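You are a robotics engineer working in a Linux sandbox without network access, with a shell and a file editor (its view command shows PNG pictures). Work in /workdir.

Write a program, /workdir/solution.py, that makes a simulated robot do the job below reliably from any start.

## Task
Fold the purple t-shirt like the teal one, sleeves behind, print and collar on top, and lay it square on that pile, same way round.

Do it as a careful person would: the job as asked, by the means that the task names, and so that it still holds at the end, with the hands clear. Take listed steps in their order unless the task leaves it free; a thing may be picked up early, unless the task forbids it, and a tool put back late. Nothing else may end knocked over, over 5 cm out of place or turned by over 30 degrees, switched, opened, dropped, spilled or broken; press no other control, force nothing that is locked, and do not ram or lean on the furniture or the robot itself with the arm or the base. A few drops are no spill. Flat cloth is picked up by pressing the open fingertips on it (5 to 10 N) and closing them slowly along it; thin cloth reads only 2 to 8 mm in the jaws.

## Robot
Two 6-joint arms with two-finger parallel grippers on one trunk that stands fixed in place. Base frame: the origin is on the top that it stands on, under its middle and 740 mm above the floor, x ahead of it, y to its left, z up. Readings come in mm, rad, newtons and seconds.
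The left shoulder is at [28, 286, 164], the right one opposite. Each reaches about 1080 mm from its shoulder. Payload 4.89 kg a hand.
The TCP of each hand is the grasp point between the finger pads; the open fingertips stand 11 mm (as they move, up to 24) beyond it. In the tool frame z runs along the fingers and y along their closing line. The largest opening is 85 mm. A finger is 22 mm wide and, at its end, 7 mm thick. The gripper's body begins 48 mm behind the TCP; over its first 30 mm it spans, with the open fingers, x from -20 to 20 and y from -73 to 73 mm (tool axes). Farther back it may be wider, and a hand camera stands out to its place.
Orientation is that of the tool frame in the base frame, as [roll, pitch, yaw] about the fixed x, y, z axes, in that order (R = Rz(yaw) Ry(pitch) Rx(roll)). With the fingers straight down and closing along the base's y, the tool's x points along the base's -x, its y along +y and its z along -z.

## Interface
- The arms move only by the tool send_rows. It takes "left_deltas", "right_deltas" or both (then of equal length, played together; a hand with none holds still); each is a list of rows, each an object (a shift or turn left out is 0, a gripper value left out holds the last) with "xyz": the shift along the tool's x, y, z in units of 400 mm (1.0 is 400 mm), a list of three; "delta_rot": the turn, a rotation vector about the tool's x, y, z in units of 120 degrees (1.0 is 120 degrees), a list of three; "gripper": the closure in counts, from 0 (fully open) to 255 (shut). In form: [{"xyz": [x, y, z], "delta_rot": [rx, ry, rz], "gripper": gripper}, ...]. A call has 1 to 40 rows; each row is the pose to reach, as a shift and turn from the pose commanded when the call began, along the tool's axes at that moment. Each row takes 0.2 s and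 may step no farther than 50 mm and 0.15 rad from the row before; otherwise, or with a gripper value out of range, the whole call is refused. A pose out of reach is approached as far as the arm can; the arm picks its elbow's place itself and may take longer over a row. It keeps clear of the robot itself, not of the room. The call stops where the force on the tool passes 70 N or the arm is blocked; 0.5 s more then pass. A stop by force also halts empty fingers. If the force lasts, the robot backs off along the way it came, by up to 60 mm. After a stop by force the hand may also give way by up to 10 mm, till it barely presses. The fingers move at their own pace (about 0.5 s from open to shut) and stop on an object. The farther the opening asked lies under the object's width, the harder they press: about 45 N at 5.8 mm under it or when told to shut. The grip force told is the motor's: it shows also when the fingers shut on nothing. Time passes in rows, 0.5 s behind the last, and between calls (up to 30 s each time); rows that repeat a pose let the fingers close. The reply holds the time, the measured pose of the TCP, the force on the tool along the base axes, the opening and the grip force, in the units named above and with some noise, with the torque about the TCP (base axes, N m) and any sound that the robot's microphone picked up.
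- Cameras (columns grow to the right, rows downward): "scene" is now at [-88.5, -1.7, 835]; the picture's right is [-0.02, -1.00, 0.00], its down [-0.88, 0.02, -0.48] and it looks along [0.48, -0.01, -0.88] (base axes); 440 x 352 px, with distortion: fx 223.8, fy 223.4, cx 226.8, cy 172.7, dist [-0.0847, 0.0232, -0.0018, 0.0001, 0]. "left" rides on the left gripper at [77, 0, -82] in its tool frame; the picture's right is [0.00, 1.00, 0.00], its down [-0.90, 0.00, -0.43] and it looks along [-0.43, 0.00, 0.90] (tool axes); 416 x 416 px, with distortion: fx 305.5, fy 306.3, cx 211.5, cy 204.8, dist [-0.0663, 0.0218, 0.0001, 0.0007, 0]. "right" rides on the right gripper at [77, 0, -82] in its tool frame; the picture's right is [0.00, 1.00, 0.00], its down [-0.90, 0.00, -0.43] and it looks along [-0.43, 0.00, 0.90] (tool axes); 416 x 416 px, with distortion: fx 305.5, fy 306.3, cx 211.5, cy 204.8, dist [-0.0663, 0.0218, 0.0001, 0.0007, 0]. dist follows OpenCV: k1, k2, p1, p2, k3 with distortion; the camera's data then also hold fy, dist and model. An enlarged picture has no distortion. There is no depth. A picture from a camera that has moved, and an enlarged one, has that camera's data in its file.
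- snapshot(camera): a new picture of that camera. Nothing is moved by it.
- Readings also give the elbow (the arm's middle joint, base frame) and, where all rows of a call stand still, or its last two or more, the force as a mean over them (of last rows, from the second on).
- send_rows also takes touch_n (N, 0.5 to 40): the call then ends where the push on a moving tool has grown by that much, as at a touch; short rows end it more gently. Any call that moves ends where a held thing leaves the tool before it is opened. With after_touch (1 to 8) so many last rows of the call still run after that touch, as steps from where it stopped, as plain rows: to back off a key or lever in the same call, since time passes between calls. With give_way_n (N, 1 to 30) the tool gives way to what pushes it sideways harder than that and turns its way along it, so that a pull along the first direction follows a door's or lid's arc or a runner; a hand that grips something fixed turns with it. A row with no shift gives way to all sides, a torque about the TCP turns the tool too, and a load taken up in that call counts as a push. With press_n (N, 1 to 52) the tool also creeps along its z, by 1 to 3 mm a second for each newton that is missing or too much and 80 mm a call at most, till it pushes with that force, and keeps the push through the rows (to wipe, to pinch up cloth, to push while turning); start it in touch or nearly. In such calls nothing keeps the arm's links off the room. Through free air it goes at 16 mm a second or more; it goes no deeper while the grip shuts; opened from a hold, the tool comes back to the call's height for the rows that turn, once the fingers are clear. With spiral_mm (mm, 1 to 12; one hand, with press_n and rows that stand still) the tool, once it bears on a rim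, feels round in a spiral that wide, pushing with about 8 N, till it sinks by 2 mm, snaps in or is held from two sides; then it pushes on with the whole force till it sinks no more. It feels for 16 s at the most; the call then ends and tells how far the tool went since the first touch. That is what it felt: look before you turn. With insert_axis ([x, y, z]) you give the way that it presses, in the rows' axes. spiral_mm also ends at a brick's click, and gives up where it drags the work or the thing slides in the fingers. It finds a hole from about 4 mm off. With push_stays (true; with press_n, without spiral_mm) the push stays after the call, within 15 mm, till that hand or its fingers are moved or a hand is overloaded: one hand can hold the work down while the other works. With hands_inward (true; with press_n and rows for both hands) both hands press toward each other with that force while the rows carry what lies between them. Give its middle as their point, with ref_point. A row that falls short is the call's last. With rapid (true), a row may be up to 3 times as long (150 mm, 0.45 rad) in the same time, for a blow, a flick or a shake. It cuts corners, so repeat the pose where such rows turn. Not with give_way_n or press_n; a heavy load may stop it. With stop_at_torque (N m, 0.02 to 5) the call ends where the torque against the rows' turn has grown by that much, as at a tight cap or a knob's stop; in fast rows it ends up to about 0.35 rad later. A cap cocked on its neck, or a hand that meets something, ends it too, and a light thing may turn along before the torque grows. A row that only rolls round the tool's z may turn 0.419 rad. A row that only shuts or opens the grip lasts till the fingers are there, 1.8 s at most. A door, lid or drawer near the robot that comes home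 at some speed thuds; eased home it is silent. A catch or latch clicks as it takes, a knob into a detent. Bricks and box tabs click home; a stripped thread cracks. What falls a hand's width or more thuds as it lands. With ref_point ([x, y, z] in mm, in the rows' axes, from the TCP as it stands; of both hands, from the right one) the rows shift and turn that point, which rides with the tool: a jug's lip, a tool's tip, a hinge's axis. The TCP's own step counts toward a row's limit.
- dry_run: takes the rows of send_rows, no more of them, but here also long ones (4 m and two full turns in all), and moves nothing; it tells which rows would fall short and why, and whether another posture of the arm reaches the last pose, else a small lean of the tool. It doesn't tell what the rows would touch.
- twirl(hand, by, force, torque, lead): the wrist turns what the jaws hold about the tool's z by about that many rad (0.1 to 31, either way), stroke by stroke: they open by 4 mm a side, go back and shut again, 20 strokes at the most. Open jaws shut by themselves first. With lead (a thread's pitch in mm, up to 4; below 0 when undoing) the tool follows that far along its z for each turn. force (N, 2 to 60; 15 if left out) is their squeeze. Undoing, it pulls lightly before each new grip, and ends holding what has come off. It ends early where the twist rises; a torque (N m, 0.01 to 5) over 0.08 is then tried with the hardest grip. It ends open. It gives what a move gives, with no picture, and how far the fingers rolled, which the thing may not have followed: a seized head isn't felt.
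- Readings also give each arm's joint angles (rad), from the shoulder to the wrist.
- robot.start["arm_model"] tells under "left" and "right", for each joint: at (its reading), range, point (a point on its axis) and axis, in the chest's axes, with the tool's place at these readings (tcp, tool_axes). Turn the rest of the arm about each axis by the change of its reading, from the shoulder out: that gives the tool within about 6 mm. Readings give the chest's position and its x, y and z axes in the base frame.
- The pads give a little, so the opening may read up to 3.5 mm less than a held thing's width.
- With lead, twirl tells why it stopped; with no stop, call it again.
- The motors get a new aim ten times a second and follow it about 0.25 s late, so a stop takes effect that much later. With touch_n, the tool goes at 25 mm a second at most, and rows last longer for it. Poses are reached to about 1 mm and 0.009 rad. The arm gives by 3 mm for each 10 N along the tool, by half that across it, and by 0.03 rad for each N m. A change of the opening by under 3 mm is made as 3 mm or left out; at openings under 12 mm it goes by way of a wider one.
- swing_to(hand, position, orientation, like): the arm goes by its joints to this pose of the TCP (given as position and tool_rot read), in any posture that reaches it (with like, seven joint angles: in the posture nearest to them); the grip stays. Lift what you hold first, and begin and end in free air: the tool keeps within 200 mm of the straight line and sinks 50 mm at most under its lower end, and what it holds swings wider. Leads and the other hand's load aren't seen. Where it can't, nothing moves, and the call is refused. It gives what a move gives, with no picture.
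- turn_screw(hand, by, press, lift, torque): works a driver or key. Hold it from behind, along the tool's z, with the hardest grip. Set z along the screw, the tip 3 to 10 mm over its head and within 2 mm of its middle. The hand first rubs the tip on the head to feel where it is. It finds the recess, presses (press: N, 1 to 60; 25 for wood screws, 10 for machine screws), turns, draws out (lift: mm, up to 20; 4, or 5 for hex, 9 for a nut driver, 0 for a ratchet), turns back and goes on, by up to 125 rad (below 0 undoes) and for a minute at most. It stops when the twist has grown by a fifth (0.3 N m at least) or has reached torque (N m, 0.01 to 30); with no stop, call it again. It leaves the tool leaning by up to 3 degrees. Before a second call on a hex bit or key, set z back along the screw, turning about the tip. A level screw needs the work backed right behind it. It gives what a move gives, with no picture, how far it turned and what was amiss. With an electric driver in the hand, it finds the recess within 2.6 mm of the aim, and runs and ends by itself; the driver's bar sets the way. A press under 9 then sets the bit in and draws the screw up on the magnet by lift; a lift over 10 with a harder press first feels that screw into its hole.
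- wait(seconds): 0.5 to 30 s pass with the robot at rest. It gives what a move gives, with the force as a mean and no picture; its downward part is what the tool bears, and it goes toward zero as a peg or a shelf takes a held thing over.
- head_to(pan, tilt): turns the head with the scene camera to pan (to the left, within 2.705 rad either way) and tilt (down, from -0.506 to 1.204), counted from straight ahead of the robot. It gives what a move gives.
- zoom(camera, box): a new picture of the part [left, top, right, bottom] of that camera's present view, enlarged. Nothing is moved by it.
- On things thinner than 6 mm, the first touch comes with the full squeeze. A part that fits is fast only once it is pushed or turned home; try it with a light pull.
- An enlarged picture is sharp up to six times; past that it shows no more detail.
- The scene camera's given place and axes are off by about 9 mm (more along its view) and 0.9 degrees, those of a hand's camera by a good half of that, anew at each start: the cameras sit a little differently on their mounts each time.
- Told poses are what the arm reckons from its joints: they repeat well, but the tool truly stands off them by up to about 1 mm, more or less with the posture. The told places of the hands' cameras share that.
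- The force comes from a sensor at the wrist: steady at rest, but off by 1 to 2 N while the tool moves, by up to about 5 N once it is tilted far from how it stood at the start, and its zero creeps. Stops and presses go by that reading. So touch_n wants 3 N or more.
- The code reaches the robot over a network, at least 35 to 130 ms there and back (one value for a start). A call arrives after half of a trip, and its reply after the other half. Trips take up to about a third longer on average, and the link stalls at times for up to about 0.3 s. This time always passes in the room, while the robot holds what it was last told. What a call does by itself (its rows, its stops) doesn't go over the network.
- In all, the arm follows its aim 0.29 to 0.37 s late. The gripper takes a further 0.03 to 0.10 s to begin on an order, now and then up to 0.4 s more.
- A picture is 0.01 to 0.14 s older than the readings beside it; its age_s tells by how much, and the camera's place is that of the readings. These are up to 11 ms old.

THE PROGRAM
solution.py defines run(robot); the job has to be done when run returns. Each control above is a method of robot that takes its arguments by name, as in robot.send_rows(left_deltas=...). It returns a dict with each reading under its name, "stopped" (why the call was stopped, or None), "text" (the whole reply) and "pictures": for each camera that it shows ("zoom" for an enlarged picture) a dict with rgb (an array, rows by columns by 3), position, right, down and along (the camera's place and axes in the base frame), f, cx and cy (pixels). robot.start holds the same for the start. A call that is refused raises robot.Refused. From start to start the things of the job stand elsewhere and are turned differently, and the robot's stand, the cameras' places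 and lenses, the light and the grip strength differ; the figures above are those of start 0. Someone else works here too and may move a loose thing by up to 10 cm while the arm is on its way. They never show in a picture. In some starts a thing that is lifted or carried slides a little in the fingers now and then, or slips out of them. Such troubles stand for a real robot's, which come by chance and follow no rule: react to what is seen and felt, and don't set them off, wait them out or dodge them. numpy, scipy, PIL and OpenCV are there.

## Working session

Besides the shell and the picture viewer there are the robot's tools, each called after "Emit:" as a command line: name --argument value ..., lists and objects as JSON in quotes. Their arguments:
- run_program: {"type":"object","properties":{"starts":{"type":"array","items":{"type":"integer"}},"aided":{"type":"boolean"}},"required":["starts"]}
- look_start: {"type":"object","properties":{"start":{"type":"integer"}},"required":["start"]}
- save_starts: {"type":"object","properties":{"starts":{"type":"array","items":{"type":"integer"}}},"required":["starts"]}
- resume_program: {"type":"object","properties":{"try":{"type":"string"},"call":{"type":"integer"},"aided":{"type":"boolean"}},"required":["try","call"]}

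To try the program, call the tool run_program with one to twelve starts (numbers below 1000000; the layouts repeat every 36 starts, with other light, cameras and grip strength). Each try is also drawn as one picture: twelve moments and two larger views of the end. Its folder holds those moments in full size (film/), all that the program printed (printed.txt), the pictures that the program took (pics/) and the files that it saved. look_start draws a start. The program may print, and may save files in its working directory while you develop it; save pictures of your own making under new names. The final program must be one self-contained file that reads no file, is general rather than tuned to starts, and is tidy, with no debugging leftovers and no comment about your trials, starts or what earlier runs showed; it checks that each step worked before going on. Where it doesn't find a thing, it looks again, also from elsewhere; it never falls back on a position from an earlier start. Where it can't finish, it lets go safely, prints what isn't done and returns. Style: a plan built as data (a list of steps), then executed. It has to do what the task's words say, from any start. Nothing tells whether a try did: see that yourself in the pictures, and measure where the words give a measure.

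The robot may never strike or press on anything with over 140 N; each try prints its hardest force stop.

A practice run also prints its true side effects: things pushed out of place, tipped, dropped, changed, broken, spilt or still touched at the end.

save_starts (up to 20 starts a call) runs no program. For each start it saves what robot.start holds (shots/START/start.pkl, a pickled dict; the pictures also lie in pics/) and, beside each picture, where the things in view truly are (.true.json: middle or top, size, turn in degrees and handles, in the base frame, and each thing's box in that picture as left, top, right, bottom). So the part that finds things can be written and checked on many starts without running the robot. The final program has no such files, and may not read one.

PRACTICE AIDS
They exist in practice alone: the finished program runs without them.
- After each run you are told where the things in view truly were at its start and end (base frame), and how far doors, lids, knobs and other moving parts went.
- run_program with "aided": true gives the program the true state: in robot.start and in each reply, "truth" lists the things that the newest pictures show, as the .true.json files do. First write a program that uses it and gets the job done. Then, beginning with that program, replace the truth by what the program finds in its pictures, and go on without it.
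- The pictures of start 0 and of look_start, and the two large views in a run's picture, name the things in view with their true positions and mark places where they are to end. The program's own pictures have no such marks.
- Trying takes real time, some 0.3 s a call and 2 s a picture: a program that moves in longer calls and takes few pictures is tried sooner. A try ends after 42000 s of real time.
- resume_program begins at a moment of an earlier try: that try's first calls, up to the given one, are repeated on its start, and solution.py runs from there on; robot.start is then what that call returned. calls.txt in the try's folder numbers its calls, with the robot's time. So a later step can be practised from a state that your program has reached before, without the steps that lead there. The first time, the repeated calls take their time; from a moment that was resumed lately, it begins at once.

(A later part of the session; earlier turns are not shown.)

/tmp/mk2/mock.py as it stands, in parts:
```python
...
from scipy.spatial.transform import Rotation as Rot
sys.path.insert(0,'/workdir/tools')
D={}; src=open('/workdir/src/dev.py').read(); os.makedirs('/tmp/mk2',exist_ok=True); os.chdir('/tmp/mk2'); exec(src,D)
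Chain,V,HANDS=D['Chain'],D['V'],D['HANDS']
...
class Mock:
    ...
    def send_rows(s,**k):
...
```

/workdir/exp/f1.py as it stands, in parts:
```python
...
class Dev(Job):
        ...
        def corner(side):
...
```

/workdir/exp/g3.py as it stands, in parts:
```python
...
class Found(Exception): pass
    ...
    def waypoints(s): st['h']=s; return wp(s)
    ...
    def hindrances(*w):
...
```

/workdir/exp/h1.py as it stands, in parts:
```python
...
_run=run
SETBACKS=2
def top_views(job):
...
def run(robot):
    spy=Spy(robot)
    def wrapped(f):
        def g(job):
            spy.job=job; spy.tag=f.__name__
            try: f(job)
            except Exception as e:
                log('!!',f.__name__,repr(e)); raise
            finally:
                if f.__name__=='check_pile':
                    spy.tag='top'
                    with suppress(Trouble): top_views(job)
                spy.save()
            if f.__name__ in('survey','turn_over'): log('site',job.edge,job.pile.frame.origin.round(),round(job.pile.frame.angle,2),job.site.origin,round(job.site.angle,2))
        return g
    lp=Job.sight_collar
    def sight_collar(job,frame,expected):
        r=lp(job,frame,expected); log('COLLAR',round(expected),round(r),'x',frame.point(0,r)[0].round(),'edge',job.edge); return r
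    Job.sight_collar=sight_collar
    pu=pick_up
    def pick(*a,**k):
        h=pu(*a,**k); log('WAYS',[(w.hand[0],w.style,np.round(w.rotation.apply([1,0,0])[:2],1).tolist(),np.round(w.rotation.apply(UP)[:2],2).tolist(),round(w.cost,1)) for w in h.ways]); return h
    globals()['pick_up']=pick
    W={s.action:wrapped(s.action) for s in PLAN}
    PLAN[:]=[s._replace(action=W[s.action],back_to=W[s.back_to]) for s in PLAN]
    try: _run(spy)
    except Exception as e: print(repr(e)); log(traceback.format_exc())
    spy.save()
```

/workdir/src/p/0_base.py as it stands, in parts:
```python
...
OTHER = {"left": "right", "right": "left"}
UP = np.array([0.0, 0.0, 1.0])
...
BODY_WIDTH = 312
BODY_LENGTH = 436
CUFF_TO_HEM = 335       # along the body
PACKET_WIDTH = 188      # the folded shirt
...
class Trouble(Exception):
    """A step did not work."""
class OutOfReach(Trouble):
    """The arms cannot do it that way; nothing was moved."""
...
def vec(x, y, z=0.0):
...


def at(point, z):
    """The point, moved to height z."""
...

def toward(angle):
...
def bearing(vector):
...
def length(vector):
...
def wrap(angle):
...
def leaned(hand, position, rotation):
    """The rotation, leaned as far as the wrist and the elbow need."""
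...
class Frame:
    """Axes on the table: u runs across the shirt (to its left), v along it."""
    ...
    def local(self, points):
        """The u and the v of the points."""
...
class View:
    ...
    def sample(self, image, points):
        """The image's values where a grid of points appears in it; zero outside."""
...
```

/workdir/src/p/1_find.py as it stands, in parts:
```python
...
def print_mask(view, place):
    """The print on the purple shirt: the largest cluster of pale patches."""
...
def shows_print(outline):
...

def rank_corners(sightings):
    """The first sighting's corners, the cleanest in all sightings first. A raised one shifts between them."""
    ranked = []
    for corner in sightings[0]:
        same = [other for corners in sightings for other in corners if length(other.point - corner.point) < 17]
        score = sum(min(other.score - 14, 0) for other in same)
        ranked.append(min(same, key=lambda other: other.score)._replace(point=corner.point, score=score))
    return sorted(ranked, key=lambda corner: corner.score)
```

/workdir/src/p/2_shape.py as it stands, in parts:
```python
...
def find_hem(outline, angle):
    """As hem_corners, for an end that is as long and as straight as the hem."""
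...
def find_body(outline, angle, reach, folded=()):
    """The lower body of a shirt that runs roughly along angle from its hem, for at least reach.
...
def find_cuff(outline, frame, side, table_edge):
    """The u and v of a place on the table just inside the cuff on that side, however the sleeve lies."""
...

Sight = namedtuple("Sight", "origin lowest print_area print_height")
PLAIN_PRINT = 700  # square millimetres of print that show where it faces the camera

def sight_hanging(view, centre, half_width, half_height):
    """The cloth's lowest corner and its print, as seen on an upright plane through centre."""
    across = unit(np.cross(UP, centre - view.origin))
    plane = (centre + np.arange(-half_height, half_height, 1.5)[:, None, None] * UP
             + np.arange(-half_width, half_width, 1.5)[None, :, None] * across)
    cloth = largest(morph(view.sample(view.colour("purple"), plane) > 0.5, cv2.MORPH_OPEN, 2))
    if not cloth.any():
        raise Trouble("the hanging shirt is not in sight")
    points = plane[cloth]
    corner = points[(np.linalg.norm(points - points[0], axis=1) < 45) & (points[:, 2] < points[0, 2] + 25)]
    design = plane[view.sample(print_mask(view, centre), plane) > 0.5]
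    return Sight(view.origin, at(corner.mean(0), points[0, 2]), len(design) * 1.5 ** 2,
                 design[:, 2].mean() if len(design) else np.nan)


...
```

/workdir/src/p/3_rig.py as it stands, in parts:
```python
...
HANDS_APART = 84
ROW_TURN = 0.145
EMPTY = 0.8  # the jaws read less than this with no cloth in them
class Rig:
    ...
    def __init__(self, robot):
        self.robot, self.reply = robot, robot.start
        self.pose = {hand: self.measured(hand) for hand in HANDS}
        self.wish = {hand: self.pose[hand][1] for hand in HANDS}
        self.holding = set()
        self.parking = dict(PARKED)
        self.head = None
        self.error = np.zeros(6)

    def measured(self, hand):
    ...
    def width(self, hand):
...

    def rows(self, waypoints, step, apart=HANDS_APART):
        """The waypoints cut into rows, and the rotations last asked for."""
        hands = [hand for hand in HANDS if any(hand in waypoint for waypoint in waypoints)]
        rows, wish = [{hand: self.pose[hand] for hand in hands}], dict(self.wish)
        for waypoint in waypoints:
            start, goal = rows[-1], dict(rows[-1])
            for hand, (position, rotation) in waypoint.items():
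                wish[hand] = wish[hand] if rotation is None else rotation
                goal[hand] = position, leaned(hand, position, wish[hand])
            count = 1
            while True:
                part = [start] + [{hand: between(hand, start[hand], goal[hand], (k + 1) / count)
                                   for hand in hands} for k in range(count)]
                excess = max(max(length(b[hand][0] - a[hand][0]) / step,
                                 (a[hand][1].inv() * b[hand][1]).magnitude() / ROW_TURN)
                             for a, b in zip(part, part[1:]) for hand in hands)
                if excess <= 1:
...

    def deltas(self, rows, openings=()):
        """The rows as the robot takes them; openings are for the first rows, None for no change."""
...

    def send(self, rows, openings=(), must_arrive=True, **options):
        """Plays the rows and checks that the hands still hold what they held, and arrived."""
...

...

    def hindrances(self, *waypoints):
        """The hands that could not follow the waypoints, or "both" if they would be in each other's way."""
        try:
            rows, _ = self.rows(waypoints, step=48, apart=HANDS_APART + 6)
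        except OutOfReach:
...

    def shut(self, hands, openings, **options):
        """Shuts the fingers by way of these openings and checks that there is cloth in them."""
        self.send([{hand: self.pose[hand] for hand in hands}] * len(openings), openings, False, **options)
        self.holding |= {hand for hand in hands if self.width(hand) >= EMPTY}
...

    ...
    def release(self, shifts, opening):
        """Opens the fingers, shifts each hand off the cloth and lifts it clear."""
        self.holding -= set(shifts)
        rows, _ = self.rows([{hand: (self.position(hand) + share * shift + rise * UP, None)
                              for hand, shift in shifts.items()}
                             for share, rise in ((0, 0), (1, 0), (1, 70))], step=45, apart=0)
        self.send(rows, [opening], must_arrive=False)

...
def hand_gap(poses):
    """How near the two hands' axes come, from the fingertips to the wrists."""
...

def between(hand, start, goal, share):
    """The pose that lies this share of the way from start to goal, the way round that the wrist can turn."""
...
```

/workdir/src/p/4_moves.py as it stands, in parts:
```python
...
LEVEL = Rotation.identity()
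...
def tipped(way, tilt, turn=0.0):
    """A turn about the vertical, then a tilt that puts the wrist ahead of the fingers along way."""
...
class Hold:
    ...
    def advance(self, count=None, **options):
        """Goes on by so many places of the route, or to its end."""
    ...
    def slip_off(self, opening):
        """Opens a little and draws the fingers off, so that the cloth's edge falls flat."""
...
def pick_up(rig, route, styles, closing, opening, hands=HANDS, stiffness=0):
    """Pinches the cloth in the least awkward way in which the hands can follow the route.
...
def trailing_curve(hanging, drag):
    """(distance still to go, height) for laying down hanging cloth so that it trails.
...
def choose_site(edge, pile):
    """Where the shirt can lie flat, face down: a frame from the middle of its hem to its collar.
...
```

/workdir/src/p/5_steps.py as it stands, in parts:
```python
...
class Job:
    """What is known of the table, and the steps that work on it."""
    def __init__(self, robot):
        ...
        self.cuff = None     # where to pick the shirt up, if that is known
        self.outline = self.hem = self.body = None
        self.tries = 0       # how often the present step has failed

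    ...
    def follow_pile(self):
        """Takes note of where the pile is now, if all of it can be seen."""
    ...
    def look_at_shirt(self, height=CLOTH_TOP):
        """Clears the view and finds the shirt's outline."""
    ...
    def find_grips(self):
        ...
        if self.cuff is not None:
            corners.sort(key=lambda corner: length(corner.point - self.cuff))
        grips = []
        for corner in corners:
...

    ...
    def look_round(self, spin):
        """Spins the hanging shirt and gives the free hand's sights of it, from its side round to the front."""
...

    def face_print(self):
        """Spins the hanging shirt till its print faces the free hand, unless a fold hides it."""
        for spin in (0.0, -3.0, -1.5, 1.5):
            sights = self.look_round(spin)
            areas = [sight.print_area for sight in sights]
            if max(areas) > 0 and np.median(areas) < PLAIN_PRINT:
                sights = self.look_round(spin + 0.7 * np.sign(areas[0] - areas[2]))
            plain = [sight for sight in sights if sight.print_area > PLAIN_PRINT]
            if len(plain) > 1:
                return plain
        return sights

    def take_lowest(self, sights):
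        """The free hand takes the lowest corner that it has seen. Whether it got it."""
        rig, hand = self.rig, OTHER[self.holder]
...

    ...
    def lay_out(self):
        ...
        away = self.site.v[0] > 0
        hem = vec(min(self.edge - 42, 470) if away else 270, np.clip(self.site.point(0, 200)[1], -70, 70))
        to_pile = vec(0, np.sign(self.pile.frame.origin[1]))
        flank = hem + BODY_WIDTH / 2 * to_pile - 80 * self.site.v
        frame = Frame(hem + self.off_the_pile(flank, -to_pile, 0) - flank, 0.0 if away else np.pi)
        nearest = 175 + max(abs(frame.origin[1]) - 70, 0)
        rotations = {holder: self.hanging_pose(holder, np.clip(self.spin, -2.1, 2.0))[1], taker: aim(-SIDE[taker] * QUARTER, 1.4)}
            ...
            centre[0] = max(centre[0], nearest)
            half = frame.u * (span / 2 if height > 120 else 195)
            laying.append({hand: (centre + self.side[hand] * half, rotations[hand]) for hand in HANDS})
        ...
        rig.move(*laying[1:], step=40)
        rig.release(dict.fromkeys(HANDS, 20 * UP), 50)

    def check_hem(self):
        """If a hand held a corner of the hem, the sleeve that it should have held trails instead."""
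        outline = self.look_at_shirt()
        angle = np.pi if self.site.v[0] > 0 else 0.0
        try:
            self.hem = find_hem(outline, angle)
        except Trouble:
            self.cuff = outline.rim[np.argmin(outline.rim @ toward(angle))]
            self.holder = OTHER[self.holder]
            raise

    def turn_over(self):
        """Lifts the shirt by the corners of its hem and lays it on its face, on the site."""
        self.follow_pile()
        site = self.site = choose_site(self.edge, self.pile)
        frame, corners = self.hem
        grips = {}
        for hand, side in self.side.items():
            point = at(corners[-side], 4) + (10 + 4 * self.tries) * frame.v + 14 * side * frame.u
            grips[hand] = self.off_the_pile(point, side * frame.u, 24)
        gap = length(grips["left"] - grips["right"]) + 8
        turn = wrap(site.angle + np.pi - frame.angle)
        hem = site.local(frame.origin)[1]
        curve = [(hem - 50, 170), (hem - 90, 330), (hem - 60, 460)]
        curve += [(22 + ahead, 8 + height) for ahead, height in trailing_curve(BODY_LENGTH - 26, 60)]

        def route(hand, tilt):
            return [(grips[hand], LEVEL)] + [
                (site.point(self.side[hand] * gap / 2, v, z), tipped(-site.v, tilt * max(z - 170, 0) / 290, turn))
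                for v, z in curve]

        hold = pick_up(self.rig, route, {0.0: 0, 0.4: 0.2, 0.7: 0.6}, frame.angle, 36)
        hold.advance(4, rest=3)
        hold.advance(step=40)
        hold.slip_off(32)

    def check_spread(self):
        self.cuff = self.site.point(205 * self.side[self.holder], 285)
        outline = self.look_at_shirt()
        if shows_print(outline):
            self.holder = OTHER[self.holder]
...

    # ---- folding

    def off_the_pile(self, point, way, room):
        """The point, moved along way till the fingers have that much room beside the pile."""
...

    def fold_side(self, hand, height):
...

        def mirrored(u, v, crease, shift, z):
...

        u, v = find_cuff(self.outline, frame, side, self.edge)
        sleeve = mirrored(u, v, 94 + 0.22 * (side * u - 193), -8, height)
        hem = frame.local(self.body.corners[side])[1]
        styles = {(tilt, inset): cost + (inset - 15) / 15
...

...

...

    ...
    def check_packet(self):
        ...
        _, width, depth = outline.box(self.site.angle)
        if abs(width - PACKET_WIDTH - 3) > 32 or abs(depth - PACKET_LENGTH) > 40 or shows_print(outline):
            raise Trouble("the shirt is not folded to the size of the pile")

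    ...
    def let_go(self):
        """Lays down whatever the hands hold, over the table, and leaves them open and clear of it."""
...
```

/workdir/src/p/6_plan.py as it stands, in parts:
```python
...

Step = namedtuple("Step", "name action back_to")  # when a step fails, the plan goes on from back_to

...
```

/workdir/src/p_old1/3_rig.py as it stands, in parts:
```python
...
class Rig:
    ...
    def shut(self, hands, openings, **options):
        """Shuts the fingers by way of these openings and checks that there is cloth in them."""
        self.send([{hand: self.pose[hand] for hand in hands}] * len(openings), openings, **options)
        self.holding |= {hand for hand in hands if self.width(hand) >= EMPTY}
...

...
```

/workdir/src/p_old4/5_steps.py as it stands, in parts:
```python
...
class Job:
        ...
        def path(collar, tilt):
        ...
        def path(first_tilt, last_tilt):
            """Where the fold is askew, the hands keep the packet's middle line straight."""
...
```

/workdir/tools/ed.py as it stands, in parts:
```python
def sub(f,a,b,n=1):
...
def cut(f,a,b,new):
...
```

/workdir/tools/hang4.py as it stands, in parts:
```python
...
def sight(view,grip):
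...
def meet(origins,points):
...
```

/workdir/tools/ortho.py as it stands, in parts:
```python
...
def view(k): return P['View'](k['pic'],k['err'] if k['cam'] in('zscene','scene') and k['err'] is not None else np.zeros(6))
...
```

```bash
cd /workdir; rm -rf src/p_old5; cp -r src/p src/p_old5; cat > /tmp/e1.py <<'E'
import sys; sys.path.insert(0,'/workdir/tools')
from ed import *
# ---- rig
sub('3_rig.py','''        self.wish = {hand: self.pose[hand][1] for hand in HANDS}
        self.holding = set()''','''        self.holding = set()''')
cut('3_rig.py','    def rows(self','    def deltas(self','''    def rows(self, waypoints, step, apart=HANDS_APART):
        """The waypoints cut into rows."""
        hands = [hand for hand in HANDS if any(hand in waypoint for waypoint in waypoints)]
        rows = [{hand: self.pose[hand] for hand in hands}]
        for waypoint in waypoints:
            start, goal = rows[-1], dict(rows[-1])
            for hand, (position, rotation) in waypoint.items():
                goal[hand] = position, leaned(hand, position, start[hand][1] if rotation is None else rotation)
            rows += stretch_rows(start, goal, step)
        gaps = [hand_gap({**self.pose, **row}) for row in rows]
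        if min(gaps) < min(apart, gaps[0] - 5):
            raise OutOfReach("the hands would meet")
        return rows[1:]

''')
cut('3_rig.py','    def send(self','    def hindrances(self','''    def miss(self, row):
        return max(length(self.position(hand) - position) for hand, (position, _) in row.items())

    def send(self, rows, openings=(), **options):
        """Plays the rows and checks that the hands still hold what they held."""
        self.reply = self.robot.send_rows(**self.deltas(rows, openings), **options)
        for hand, (position, rotation) in rows[-1].items():
            reached = self.measured(hand)
            arrived = length(reached[0] - position) <= 3 and (reached[1].inv() * rotation).magnitude() <= 0.03
            self.pose[hand] = rows[-1][hand] if arrived and not (options or self.reply["stopped"]) else reached
        slipped = {hand for hand in self.holding if self.width(hand) < EMPTY}
        self.holding -= slipped
        if slipped:
            raise Trouble(f"the cloth slipped out of the {' and the '.join(slipped)} hand")

    def move(self, *waypoints, step=48, opening=None, rest=0):
        """Goes through the waypoints. Where the arms narrowly miss a row, they go on with the next."""
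        rows = waypoints + waypoints[-1:] * rest
        for _ in range(7):
            rows = self.rows(rows, step)
            self.send(rows[:40], [opening])
            misses = [self.miss(row) for row in rows[:40]]
            done = len(misses) if misses[-1] <= 12 else np.argmin(misses) + 1
            rows = rows[done:]
            if self.reply["stopped"] or misses[done - 1] > (28 if rows else 12):
                break
            if not rows:
                return
        raise Trouble(f"a move fell short ({self.reply['stopped'] or 'out of reach'})")

    def touch_down(self, waypoint):
        """Lowers the hands to the waypoint, or gently onto what they meet."""
        self.send(self.rows([waypoint], step=20), touch_n=8)
        if self.miss(waypoint) > 28:
            raise Trouble("something is in the fingers' way")

''')
sub('3_rig.py','rows, _ = self.rows(waypoints, step=48, apart=HANDS_APART + 6)','rows = self.rows(waypoints, step=48, apart=HANDS_APART + 6)')
sub('3_rig.py','* len(openings), openings, False, **options)','* len(openings), openings, **options)')
sub('3_rig.py','''        rows, _ = self.rows([{hand: (self.position(hand) + share * shift + rise * UP, None)
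                              for hand, shift in shifts.items()}
                             for share, rise in ((0, 0), (1, 0), (1, 70))], step=45, apart=0)
        self.send(rows, [opening], must_arrive=False)''','''        waypoints = [{hand: (self.position(hand) + share * shift + rise * UP, None)
                      for hand, shift in shifts.items()} for share, rise in ((0, 0), (1, 0), (1, 70))]
        self.send(self.rows(waypoints, step=45, apart=0), [opening])''')
sub('3_rig.py','''def between(hand''','''def stretch_rows(start, goal, step):
    """Even rows from start to goal, none of them longer than step or turning too far."""
    count = 1
    while count <= 200:
        rows = [{hand: between(hand, start[hand], goal[hand], (k + 1) / count) for hand in goal}
                for k in range(count)]
        excess = max(max(length(b[hand][0] - a[hand][0]) / step,
                         (a[hand][1].inv() * b[hand][1]).magnitude() / ROW_TURN)
                     for a, b in zip([start] + rows, rows) for hand in goal)
        if excess <= 1:
            return rows
        count = max(count + 1, int(count * excess))
    raise OutOfReach("the way leads over an arm's base")


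def between(hand''')
# ---- finding
sub('0_base.py','CUFF_TO_HEM = 335 ','CUFF_LENGTH = 96\nCUFF_TO_HEM = 335 ')
sub('1_find.py','''def rank_corners(sightings):''','''def begins_cuff(corner, corners):
    """Whether the corner's edge leads to another corner at the length of a cuff."""
    ways = [other.point - corner.point for other in corners]
    return any(abs(length(way) - CUFF_LENGTH) < 20 and way @ corner.edge > 0.93 * length(way) for way in ways)


def rank_corners(sightings):''')
sub('2_shape.py','Sight = namedtuple("Sight", "origin lowest print_area print_height")\nPLAIN_PRINT = 700  # square millimetres of print that show where it faces the camera','Sight = namedtuple("Sight", "origin lowest print_area")')
sub('2_shape.py','''    design = plane[view.sample(print_mask(view, centre), plane) > 0.5]
    return Sight(view.origin, at(corner.mean(0), points[0, 2]), len(design) * 1.5 ** 2,
                 design[:, 2].mean() if len(design) else np.nan)
''','''    design = view.sample(print_mask(view, centre), plane) > 0.5
    return Sight(view.origin, at(corner.mean(0), points[0, 2]), design.sum() * 1.5 ** 2)


def facing_print(sights):
    """The sights that show the print, if it faces them and is not just glimpsed in a fold."""
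    showing = [sight for sight in sights if sight.print_area > 700]
    return showing if len(showing) > 1 and max(sight.print_area for sight in sights) > 1600 else []
''')
# ---- steps
sub('5_steps.py','''            corners.sort(key=lambda corner: length(corner.point - self.cuff))
''','''            corners = sorted(corners, key=lambda corner:
                             length(corner.point - self.cuff) - 100 * begins_cuff(corner, corners))
''')
cut('5_steps.py','    def face_print(self','    def take_lowest(self','''    def face_print(self):
        """Spins the hanging shirt till its print, or else the closed side of its folds, faces the free hand."""
        glimpses = {}
        for spin in (0.0, -3.0, -1.5, 1.5):
            sights = self.look_round(spin)
            areas = [sight.print_area for sight in sights]
            if max(areas) > 0 and not facing_print(sights):
                sights = self.look_round(spin + 0.7 * np.sign(areas[0] - areas[2]))
            if facing_print(sights):
                return facing_print(sights)
            glimpses[spin] = sum(areas)
        return self.look_round(wrap(max(glimpses, key=glimpses.get) + np.pi))

''')
sub('5_steps.py','''        flank = hem + BODY_WIDTH / 2 * to_pile - 80 * self.site.v
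        frame = Frame(hem + self.off_the_pile(flank, -to_pile, 0) - flank, 0.0 if away else np.pi)
''','''        for along in (-80, 0, 70):
            flank = BODY_WIDTH / 2 * to_pile + along * self.site.v
            hem = self.off_the_pile(hem + flank, -to_pile, 0 if along < 0 else 12) - flank
        frame = Frame(hem, 0.0 if away else np.pi)
''')
sub('5_steps.py','half = frame.u * (span / 2 if height > 120 else 195)','half = frame.u * (span if height > 120 else min(span, 390)) / 2')
sub('5_steps.py','''        rig.release(dict.fromkeys(HANDS, 20 * UP), 50)
''','''        rig.release(dict.fromkeys(HANDS, 20 * UP), 50)
        self.lie = frame.angle + np.pi
''')
sub('5_steps.py','''        self.outline = self.hem = self.body = None
''','''        self.lie = None      # the bearing from the hem to the collar, as the shirt was last laid
        self.outline = self.hem = self.body = None
''')
cut('5_steps.py','    def check_hem(self','    # ---- folding','''    def check_hem(self):
        """If a hand held a corner of the hem, the sleeve that it should have held trails instead."""
        outline = self.look_at_shirt()
        try:
            self.hem = find_hem(outline, self.lie)
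        except Trouble:
            if self.cuff is None:
                self.cuff = outline.rim[np.argmin(outline.rim @ toward(self.lie))]
                self.holder = OTHER[self.holder]
            raise

    def lay_face_down(self):
        """Lifts the shirt by the corners of its hem and lays it on the site.

        That turns it over if it lay the other way round, and else only lays it afresh.
        """
        self.follow_pile()
        site = self.site = choose_site(self.edge, self.pile)
        frame, corners = self.hem
        way = int(np.sign(frame.v @ site.v))
        grips = {}
        for hand, side in self.side.items():
            inward = -way * side * frame.u
            point = at(corners[way * side], 4) + (10 + 4 * self.tries) * frame.v + 14 * inward
            grips[hand] = self.off_the_pile(point, inward, 24)
        gap = length(grips["left"] - grips["right"]) + 8
        turn = wrap(site.angle - bearing(way * frame.v))
        lifting = site.local(frame.origin)[1] + np.array((70, 200, 330) if way > 0 else (-50, -90, -60))
        room = np.inf if site.v[0] > 0 else BODY_LENGTH + 20
        curve = list(zip(lifting, (170, 330, 460)))
        curve += [(min(22 + ahead, room), 8 + height) for ahead, height in trailing_curve(BODY_LENGTH - 26, 60)]

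        def route(hand, tilt):
            return [(grips[hand], LEVEL)] + [
                (site.point(self.side[hand] * gap / 2, v, z), tipped(-site.v, tilt * max(z - 170, 0) / 290, turn))
                for v, z in curve]

        hold = pick_up(self.rig, route, {0.0: 0, 0.4: 0.2, 0.7: 0.6}, frame.angle, 36)
        hold.advance(4, rest=3)
        hold.advance(step=40)
        hold.slip_off(32)
        self.lie, self.cuff = site.angle, site.point(205 * self.side[self.holder], 285)

    def check_face(self):
        if shows_print(self.look_at_shirt()):
            self.holder = OTHER[self.holder]
            raise Trouble("the shirt lies face up, so the hands have to swap sleeves")

    def check_spread(self):
        outline = self.look_at_shirt()
        body = self.body = find_body(outline, self.site.angle, 200)
        if np.abs(body.edges[1] - body.edges[-1] - BODY_WIDTH).max() > 19 + 7 * self.tries:
            raise Trouble("the shirt does not lie spread out")
        for side in (1, -1):
            if side * find_cuff(outline, body.frame, side, self.edge)[0] < 166 - 8 * self.tries:
                raise Trouble("a sleeve is curled up")
        self.cuff = None

''')
sub('5_steps.py','''        sleeve = mirrored(u, v, 94 + 0.22 * (side * u - 193), -8, height)
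''','''        overhang = np.clip((frame.point(0, BODY_LENGTH)[0] - self.edge - 20) / 100, 0, 1)
        sleeve = mirrored(u, v, 94 + 0.13 * (side * u - 193) - 9 * overhang, -8, height)
''')
sub('5_steps.py','''abs(width - PACKET_WIDTH - 3) > 32 or''','''abs(width - PACKET_WIDTH - 3) > 26 + 3 * self.tries or''')
cut('6_plan.py','Step = namedtuple',None,'''# When a step fails, the plan goes on from the first of its back_to, next time from the second, and so on.
Step = namedtuple("Step", "name action back_to")

SETBACKS = 16
AFRESH = [Job.hang_up]
PLAN = [
    Step("calibrate the scene camera", Job.calibrate, [Job.calibrate]),
    Step("find the pile and room to fold", Job.survey, [Job.calibrate]),
    Step("hang the shirt from one hand", Job.hang_up, AFRESH),
    Step("take it by both sleeves", Job.take_sleeves, AFRESH),
    Step("lay it out", Job.lay_out, AFRESH),
    Step("see the hem lie flat", Job.check_hem, AFRESH),
    Step("lay it on its face", Job.lay_face_down, [Job.check_hem] * 2 + AFRESH),
    Step("see it lie face down", Job.check_face, AFRESH),
    Step("see it lie spread", Job.check_spread, [Job.check_hem] * 2 + AFRESH),
    Step("fold in the left side", Job.fold_left, [Job.check_spread, Job.check_hem] + AFRESH),
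    Step("see the left side folded", Job.check_left, AFRESH),
    Step("fold in the right side", Job.fold_right, [Job.check_left] * 2 + AFRESH),
    Step("see both sides folded", Job.check_strip, AFRESH),
    Step("fold up the hem", Job.fold_hem, [Job.check_strip] * 2 + AFRESH),
    Step("see the packet's size", Job.check_packet, AFRESH),
    Step("lay it on the pile", Job.stack, [Job.check_packet] * 2 + AFRESH),
    Step("see it lie square, print up", Job.check_pile, AFRESH),
]


def run(robot):
    job = Job(robot)
    actions = [step.action for step in PLAN]
    index, failures = 0, [0] * len(PLAN)
    while index < len(PLAN):
        step = PLAN[index]
        job.tries = min(failures[index], 3)
        try:
            step.action(job)
            index += 1
        except (Trouble, robot.Refused) as trouble:
            print(f"Could not {step.name}: {trouble}.")
            with suppress(Trouble, robot.Refused):
                job.let_go()
            if sum(failures) == SETBACKS:
                print("Not done: " + "; ".join(step.name for step in PLAN[index:]) + ".")
                return
            back_to = step.back_to[failures[index] % len(step.back_to)]
            failures[index] += 1
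            index = actions.index(back_to)
    print("The purple t-shirt lies folded on the pile.")
''')
E
python3 /tmp/e1.py && sed -i 's/back_to=W\[s.back_to\])/back_to=[W[b] for b in s.back_to])/; s/turn_over/lay_face_down/' exp/h1.py && grep -n 'wish\|turn_over\|must_arrive\|PLAIN_PRINT\|print_height' src/p/*.py exp/h1.py exp/g3.py exp/g4.py tools/mock*.py; cat tools/mockall.sh; ls tools; cat tools/mock.py | head -120
```

```text
src/p/4_moves.py:20:        wish = change * rotation
src/p/4_moves.py:21:        fingers = leaned(hand, place - FINGERTIPS * wish.apply(UP), wish).apply(UP)
src/p/4_moves.py:22:        poses.append((place - FINGERTIPS * fingers + 11 * length(fingers[:2]) * UP, wish))
exp/g3.py:31:        for name in ('turn_over','fold_left','fold_right','fold_hem','stack'):
#!/bin/bash
cd /workdir
one(){ n=$1; mkdir -p /tmp/mk$n; sed "s#/tmp/mk#/tmp/mk$n#g" tools/mock.py > /tmp/mk$n/mock.py; (python3 /tmp/mk$n/mock.py $n 2>&1 | cut -c1-200 | tr '\n' ' '; echo "dry $(grep -c dry /tmp/mk$n/log.txt)") > /tmp/mock_$n.txt; }
export -f one
echo "$@" | tr ' ' '\n' | xargs -P 2 -I{} bash -c 'one {}'
for n in "$@"; do cat /tmp/mock_$n.txt; done
arm.py
bias.py
chk.py
crease.py
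cuff.py
cuff2.py
cuffs.py
ed.py
ends.py
flat.py
geo.py
hang.py
hang2.py
hang3.py
hang4.py
hang5.py
kept.py
lay.py
mk.sh
mock.py
mockall.sh
ortho.py
packs.py
pics.py
seq.py
sheet.py
sites.py
spread.py
stages.py
strip.py
tuck.py
"""Kinematics-only stand-in for the robot with drawn pictures: flags rows that break limits."""
import sys,pickle,json,copy,os,numpy as np,cv2
from scipy.spatial.transform import Rotation as Rot
sys.path.insert(0,'/workdir/tools')
D={}; src=open('/workdir/src/dev.py').read(); os.makedirs('/tmp/mk',exist_ok=True); os.chdir('/tmp/mk'); exec(src,D)
Chain,V,HANDS=D['Chain'],D['V'],D['HANDS']
PILES={0:(256,260,77),1:(305,244,109),2:(125,217,106),3:(292,219,121),4:(259,283,76),5:(287,246,102),6:(216,180,69),7:(222,130,80),8:(283,285,70),9:(240,256,79),10:(286,277,112),11:(265,300,70),12:(207,218,71),13:(205,220,93),14:(314,315,70),15:(200,218,85),16:(303,352,116),17:(319,313,105),18:(269,-278,-121),19:(294,344,73),20:(421,305,89),21:(250,-232,-107),22:(285,262,77),23:(273,276,104),24:(307,328,100),25:(299,276,82),26:(297,379,60),27:(326,311,113),28:(250,330,70),29:(241,245,91),30:(208,208,61),31:(302,304,106),32:(40,216,93),33:(324,418,88),34:(318,381,82),35:(230,201,74)}
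EDGE=[550,562,448,486,634,546,484,460,630,564,610,570,444,462,620,390,508,512,648,504,600,646,605,586,546,600,494,564,484,405,505,540,350,490,564,510]
HALF=[(156,0),(156,240),(183,235),(230,302),(132,395),(52,430)]
class Mock:
    class Refused(Exception): pass
    def __init__(s,n,g):
        s.n=n; s.g=g
        s.start=pickle.load(open(f'/workdir/shots/{n}/start.pkl','rb'))
        s.start['truth']=json.load(open(f'/workdir/shots/{n}/pics/000_scene.true.json'))
        s.C={h:Chain(s.start['arm_model'][h],V(0,0,164)) for h in HANDS}
        s.q={h:s.C[h].at.copy() for h in HANDS}; s.st=copy.deepcopy(s.start); s.t=0; s.w={h:85 for h in HANDS}
        s.pose={h:(np.array(s.st[h+'_position']),Rot.from_euler('xyz',s.st[h+'_tool_rot'])) for h in HANDS}
        t=0.97; s.head=dict(position=V(-90,0,835),right=V(0,-1,0),down=V(-np.sin(t),0,-np.cos(t)),along=V(np.cos(t),0,-np.sin(t)),f=224,cx=220,cy=176,rgb=np.zeros((352,440,3),np.uint8))
    def rep(s,**k):
        for h in HANDS:
            s.st[h+'_position']=list(s.pose[h][0].round(1)); s.st[h+'_tool_rot']=list(s.pose[h][1].as_euler('xyz')); s.st[h+'_width']=max(4.0,s.w[h])
        s.st['clock']=round(s.t,1); s.st['text']=''; s.st['stopped']=None
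        return {**s.st,**k}
    def play(s,k,dry):
        bad=[]; n=0
        for h in HANDS:
            L=k.get(h+'_deltas')
            if not L: continue
            p0,r0=s.pose[h]; pp,rp=p0,r0; n=len(L); assert n<=40; q0=s.q[h]
            for i,row in enumerate(L):
                p=p0+r0.apply(np.array(row['xyz'])*400); r=r0*Rot.from_rotvec(np.array(row['delta_rot'])*np.radians(120))
                if not dry and (np.linalg.norm(p-pp)>50.01 or (rp.inv()*r).magnitude()>0.1501): bad.append(('STEP',h,i))
                q=s.C[h].ik(p,r,q0)
                if q is None: bad.append(('IK',h,i,p.round())); break
                if ((q<s.C[h].lim[:,0]+.02)|(q>s.C[h].lim[:,1]-.02)).any(): bad.append(('LIM',h,i,p.round(),q.round(2)))
                if not dry and np.abs(q-q0).max()>0.6: bad.append(('FAST',h,i,p.round(),(q-q0).round(2)))
                if not dry and 'gripper' in row: assert 0<=row['gripper']<=255; s.w[h]=85*(1-row['gripper']/255)
                q0=q; pp,rp=p,r
            if not dry: s.pose[h]=(p,r); s.q[h]=q0
        return bad,n
    def send_rows(s,**k):
        bad,n=s.play(k,False)
        if bad: print('!!',s.n,s.spy().tag,bad[:2])
        s.t+=0.2*n+0.65
        return s.rep()
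    def dry_run(s,**k):
        bad,_=s.play(k,True); return dict(text='\n'.join(h+' hand would fall short '+str([b for b in bad if b[1]==h][0]) for h in HANDS if any(b[1]==h for b in bad)) if bad else 'every row is in reach',stopped=None)
    def spy(s): return s.g['SPY'][0]
    def draw(s,p):
        g=s.g; v=g['View'](p); im=np.zeros((352,440,3),np.uint8); im[:]=(150,125,105); F=g['Frame']
        def poly(P,c): cv2.fillPoly(im,[(v.pixel(np.array(P))*16).clip(-1e5,1e5).astype(np.int32)],c,cv2.LINE_AA,4)
        def rect(f,u0,u1,v0,v1,z,c): poly([f.point(u0,v0,z),f.point(u1,v0,z),f.point(u1,v1,z),f.point(u0,v1,z)],c)
        rect(F(V(0,0,0),0),-650,650,-150,EDGE[s.n],0,(135,92,60))
        x,y,a=PILES[s.n]; P=F(V(x,y,0),np.radians(a+90)); rect(P,-88,88,-109,109,34,(60,110,110)); rect(P,-30,30,-60,20,42,(190,185,170)); rect(P,-7,7,20,45,42,(180,140,50))
        tag=s.spy().tag; job=s.spy().job; pu=(85,58,100); S=job.site
        lo=0; dr=max(S.point(0,436)[0]-job.edge+20,0) if S else 0
        def shape(c0,c1,lo):
            poly([S.point(np.clip(u,c0,c1),max(w,lo),5) for u,w in HALF+[(-u,w) for u,w in HALF[::-1]]],pu)
        def hull(P,c): cv2.fillConvexPoly(im,cv2.convexHull(v.pixel(np.array(P)).clip(-1e4,1e4).round().astype(np.int32)),c)
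        if tag=='check_hem': h=min(job.edge-42,470); y=np.clip(S.point(0,200)[1],-70,70); rect(F(V(0,y,0),0),-152,152,*((150,h) if S.v[0]>0 else (270,550)),5,pu)
        elif tag=='fold_hem': rect(S,-92,92,200-dr,436-dr,5,pu)
        elif tag in('check_spread','fold_left'): shape(-300,300,lo)
        elif tag in('check_left','fold_right'): shape(*((-300,92) if job.side['left']>0 else (-92,300)),lo)
        elif tag=='check_strip': shape(-92,92,lo)
        elif tag=='check_packet': rect(S,-92,92,205-dr,430-dr,12,pu)
        elif tag=='check_pile': rect(P,-92,92,-112,112,52,pu); rect(P,-12,12,-60,20,62,(190,185,170))
        elif tag=='take_sleeves':
            H=job.rig.position(job.holder); k=g['SIDE'][job.holder]
            hull([H+V(a,b,c) for a in(-45,45) for b in(-45,45) for c in(-100,-380)]+[H+V(20,-55*k,-465)],pu); hull([H+V(a,b-k*10,c) for a in(-10,10) for b in(-10,10) for c in(-180,-230)],(190,185,170))
        elif tag in('survey','hang_up'):
            t=[t for t in (s.start['truth']['things'] if isinstance(s.start['truth'],dict) else s.start['truth']) if 'purple' in t['name']][0]
            c=np.array(t['centre']); n=np.array(t['neck'])-c; f=F(c,np.arctan2(n[1],n[0])-np.arctan2(-55,25))
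            poly([f.point(u,w,3) for u,w in((122,57),(98,-10),(100,-50),(60,-90),(-20,-100),(-80,-70),(-110,-25),(-90,50),(0,110),(50,110),(80,73))],pu)
        for h in HANDS:
            if tag=='calibrate':
                for lo,hi in (((-11,-7,-14),(11,7,24)),((-11,-13,-30),(11,13,6)),((-20,-50,-110),(20,50,-30))):
                    cv2.fillConvexPoly(im,cv2.convexHull(v.pixel(s.pose[h][0]+s.pose[h][1].apply(g['box_corners'](lo,hi))).round().astype(np.int32)),(50,50,50))
        return {**p,'rgb':im}
    def snapshot(s,camera):
        c=s.head
        if camera!='scene':
            p,r=s.pose[camera]; c=dict(position=p+r.apply([77,0,-82]),right=r.apply([0,1,0]),down=r.apply([-.9,0,-.43]),along=r.apply([-.43,0,.9]),f=260,cx=220,cy=176)
        return s.rep(pictures={camera:s.draw(c)})
    def zoom(s,camera,box):
        assert box[2]>box[0] and box[3]>box[1]
        k=min(440/(box[2]-box[0]),352/(box[3]-box[1])); p=dict(s.head)
        p['f']=224*k; p['cx']=220+(220-(box[0]+box[2])/2)*k; p['cy']=176+(176-(box[1]+box[3])/2)*k
        return s.rep(pictures={'zoom':s.draw(p)})
    def __getattr__(s,a): return lambda **k: s.rep()
if __name__=='__main__':
    for n in sys.argv[1:]:
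        g={'__name__':'sol'}; exec(open('/workdir/solution.py').read(),g); g['MOCK']=True; g['MOCK_START']=int(n); m=Mock(int(n),g); g['run'](m); print(n,'t',round(m.t))
```

```bash
cd /workdir; sed -i "s/elif tag in('check_spread','fold_left')/elif tag in('check_face','check_spread','fold_left')/" tools/mock.py; sed -i "s/turn_over/lay_face_down/" exp/g3.py; grep -E '^lay_out' runs/025_start21/log.txt runs/018_start54/log.txt runs/016_start21/log.txt runs/016_start18/log.txt| cut -c1-150; python3 tools/cuffs.py 025:21:check_hem,018:54:check_hem,018:57:check_hem,016:21:check_hem,016:18:check_hem 4
```

```text
runs/025_start21/log.txt:lay_out send_rows 16  t 74.6 real 1254  l[176, 294, 378] w2.8 r[175, -155, 378] w4.5
runs/025_start21/log.txt:lay_out send_rows 17  t 78.7 real 1380  l[560, 264, 78] w2.8 r[560, -124, 78] w4.0
runs/025_start21/log.txt:lay_out send_rows 4  t 80.6 real 1406  l[560, 264, 168] w50.5 r[560, -124, 168] w49.5
runs/018_start54/log.txt:lay_out send_rows 16  t 62.4 real 677  l[174, 295, 378] w3.1 r[175, -154, 379] w3.1
runs/018_start54/log.txt:lay_out send_rows 17  t 66.5 real 746  l[559, 266, 77] w3.1 r[560, -125, 78] w3.1
runs/018_start54/log.txt:lay_out send_rows 4  t 68.3 real 759  l[559, 266, 167] w50.0 r[559, -125, 169] w50.3
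runs/016_start21/log.txt:lay_out send_rows 13  t 61.5 real 799  l[273, 219, 522] w2.8 r[263, -63, 262] w4.0
runs/016_start21/log.txt:lay_out send_rows 11  t 62.5 real 828  l[276, 220, 522] w2.8 r[301, -35, 261] w4.0
runs/016_start21/log.txt:lay_out send_rows 4  t 64.4 real 856  l[275, 220, 612] w39.5 r[300, -36, 352] w40.0
runs/016_start21/log.txt:lay_out send_rows 12  t 124.1 real 1837  l[174, 336, 380] w3.2 r[175, -97, 379] w2.5
runs/016_start21/log.txt:lay_out send_rows 17  t 128.2 real 1958  l[559, 317, 79] w3.2 r[560, -75, 78] w2.5
runs/016_start21/log.txt:lay_out send_rows 4  t 130.1 real 1991  l[559, 317, 169] w50.0 r[560, -76, 169] w49.5
runs/016_start18/log.txt:lay_out send_rows 12  t 63.6 real 830  l[261, 224, 516] w2.9 r[256, -70, 257] w3.5
runs/016_start18/log.txt:lay_out send_rows 11  t 64.5 real 846  l[264, 225, 516] w2.9 r[294, -46, 257] w3.5
runs/016_start18/log.txt:lay_out send_rows 4  t 66.5 real 868  l[264, 226, 606] w40.0 r[294, -46, 347] w40.3
runs/016_start18/log.txt:lay_out send_rows 13  t 117.3 real 1649  l[176, 344, 378] w3.5 r[175, -114, 379] w1.6
runs/016_start18/log.txt:lay_out send_rows 17  t 121.5 real 1751  l[561, 310, 79] w3.5 r[560, -79, 79] w1.6
runs/016_start18/log.txt:lay_out send_rows 4  t 123.4 real 1779  l[561, 310, 168] w50.4 r[560, -79, 169] w50.4
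```

View /workdir/view/b.png

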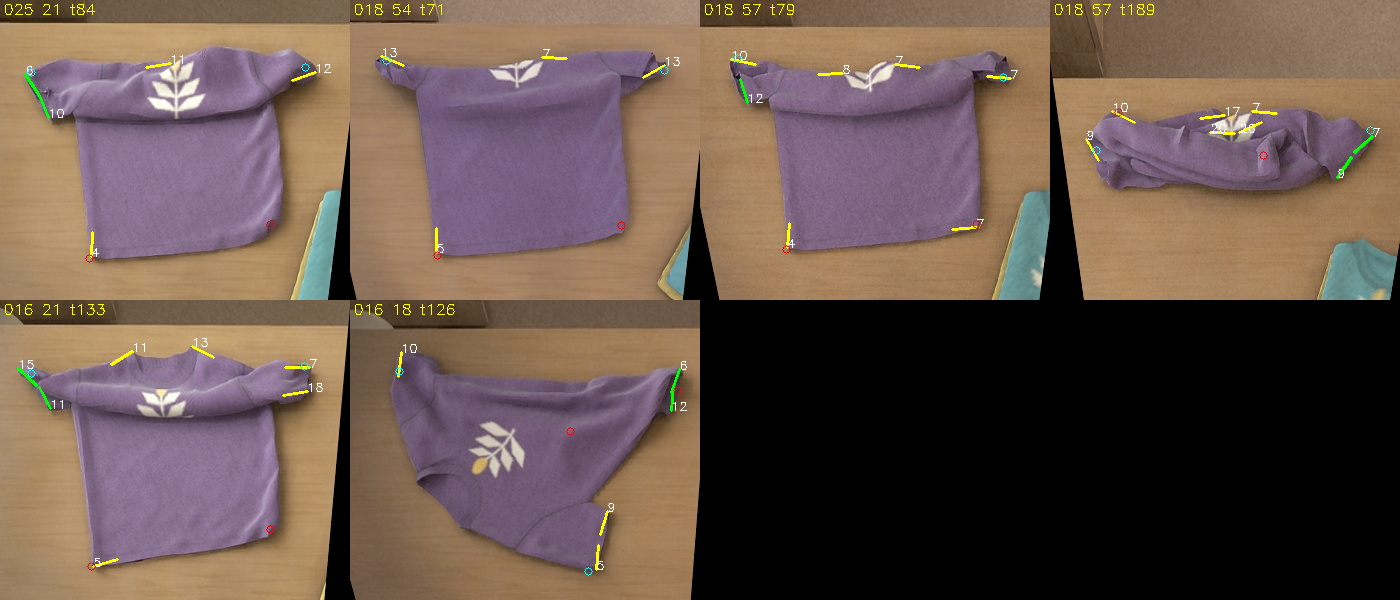

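```bash
cd /workdir; cat > /tmp/e2.py <<'E'
import sys; sys.path.insert(0,'/workdir/tools')
from ed import *
cut('5_steps.py','        hem = vec(min(self.edge - 42, 470) if away','        nearest = 175','''        hem = vec(min(self.edge - 42, 470) if away else np.clip(self.edge - 320, 270, 330),
                  np.clip(self.site.point(0, 200)[1], -70, 70))
        to_pile = vec(0, np.sign(self.pile.frame.origin[1]))
        flank = BODY_WIDTH / 2 * to_pile - 80 * self.site.v
        frame = Frame(self.off_the_pile(hem + flank, -to_pile, 0) - flank, 0.0 if away else np.pi)
''')
E
python3 /tmp/e2.py; sed -i 's/else (270,550)/else (330,610)/' tools/mock.py; cat >> exp/h1.py <<'E'
E
sed -e 's/^SETBACKS=2/SETBACKS=6; CAP=480/' exp/h1.py > exp/h2.py; tools/mk.sh h2; tools/mockall.sh 0 7 18 21 28 29 2 14
```

```text
1390 solution.py
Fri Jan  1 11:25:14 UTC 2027
The purple t-shirt lies folded on the pile. 0 t 130 dry 1
The purple t-shirt lies folded on the pile. 7 t 132 dry 1
The purple t-shirt lies folded on the pile. 18 t 130 dry 0
The purple t-shirt lies folded on the pile. 21 t 130 dry 0
The purple t-shirt lies folded on the pile. 28 t 133 dry 0
The purple t-shirt lies folded on the pile. 29 t 137 dry 0
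The purple t-shirt lies folded on the pile. 2 t 138 dry 0
The purple t-shirt lies folded on the pile. 14 t 128 dry 1
```

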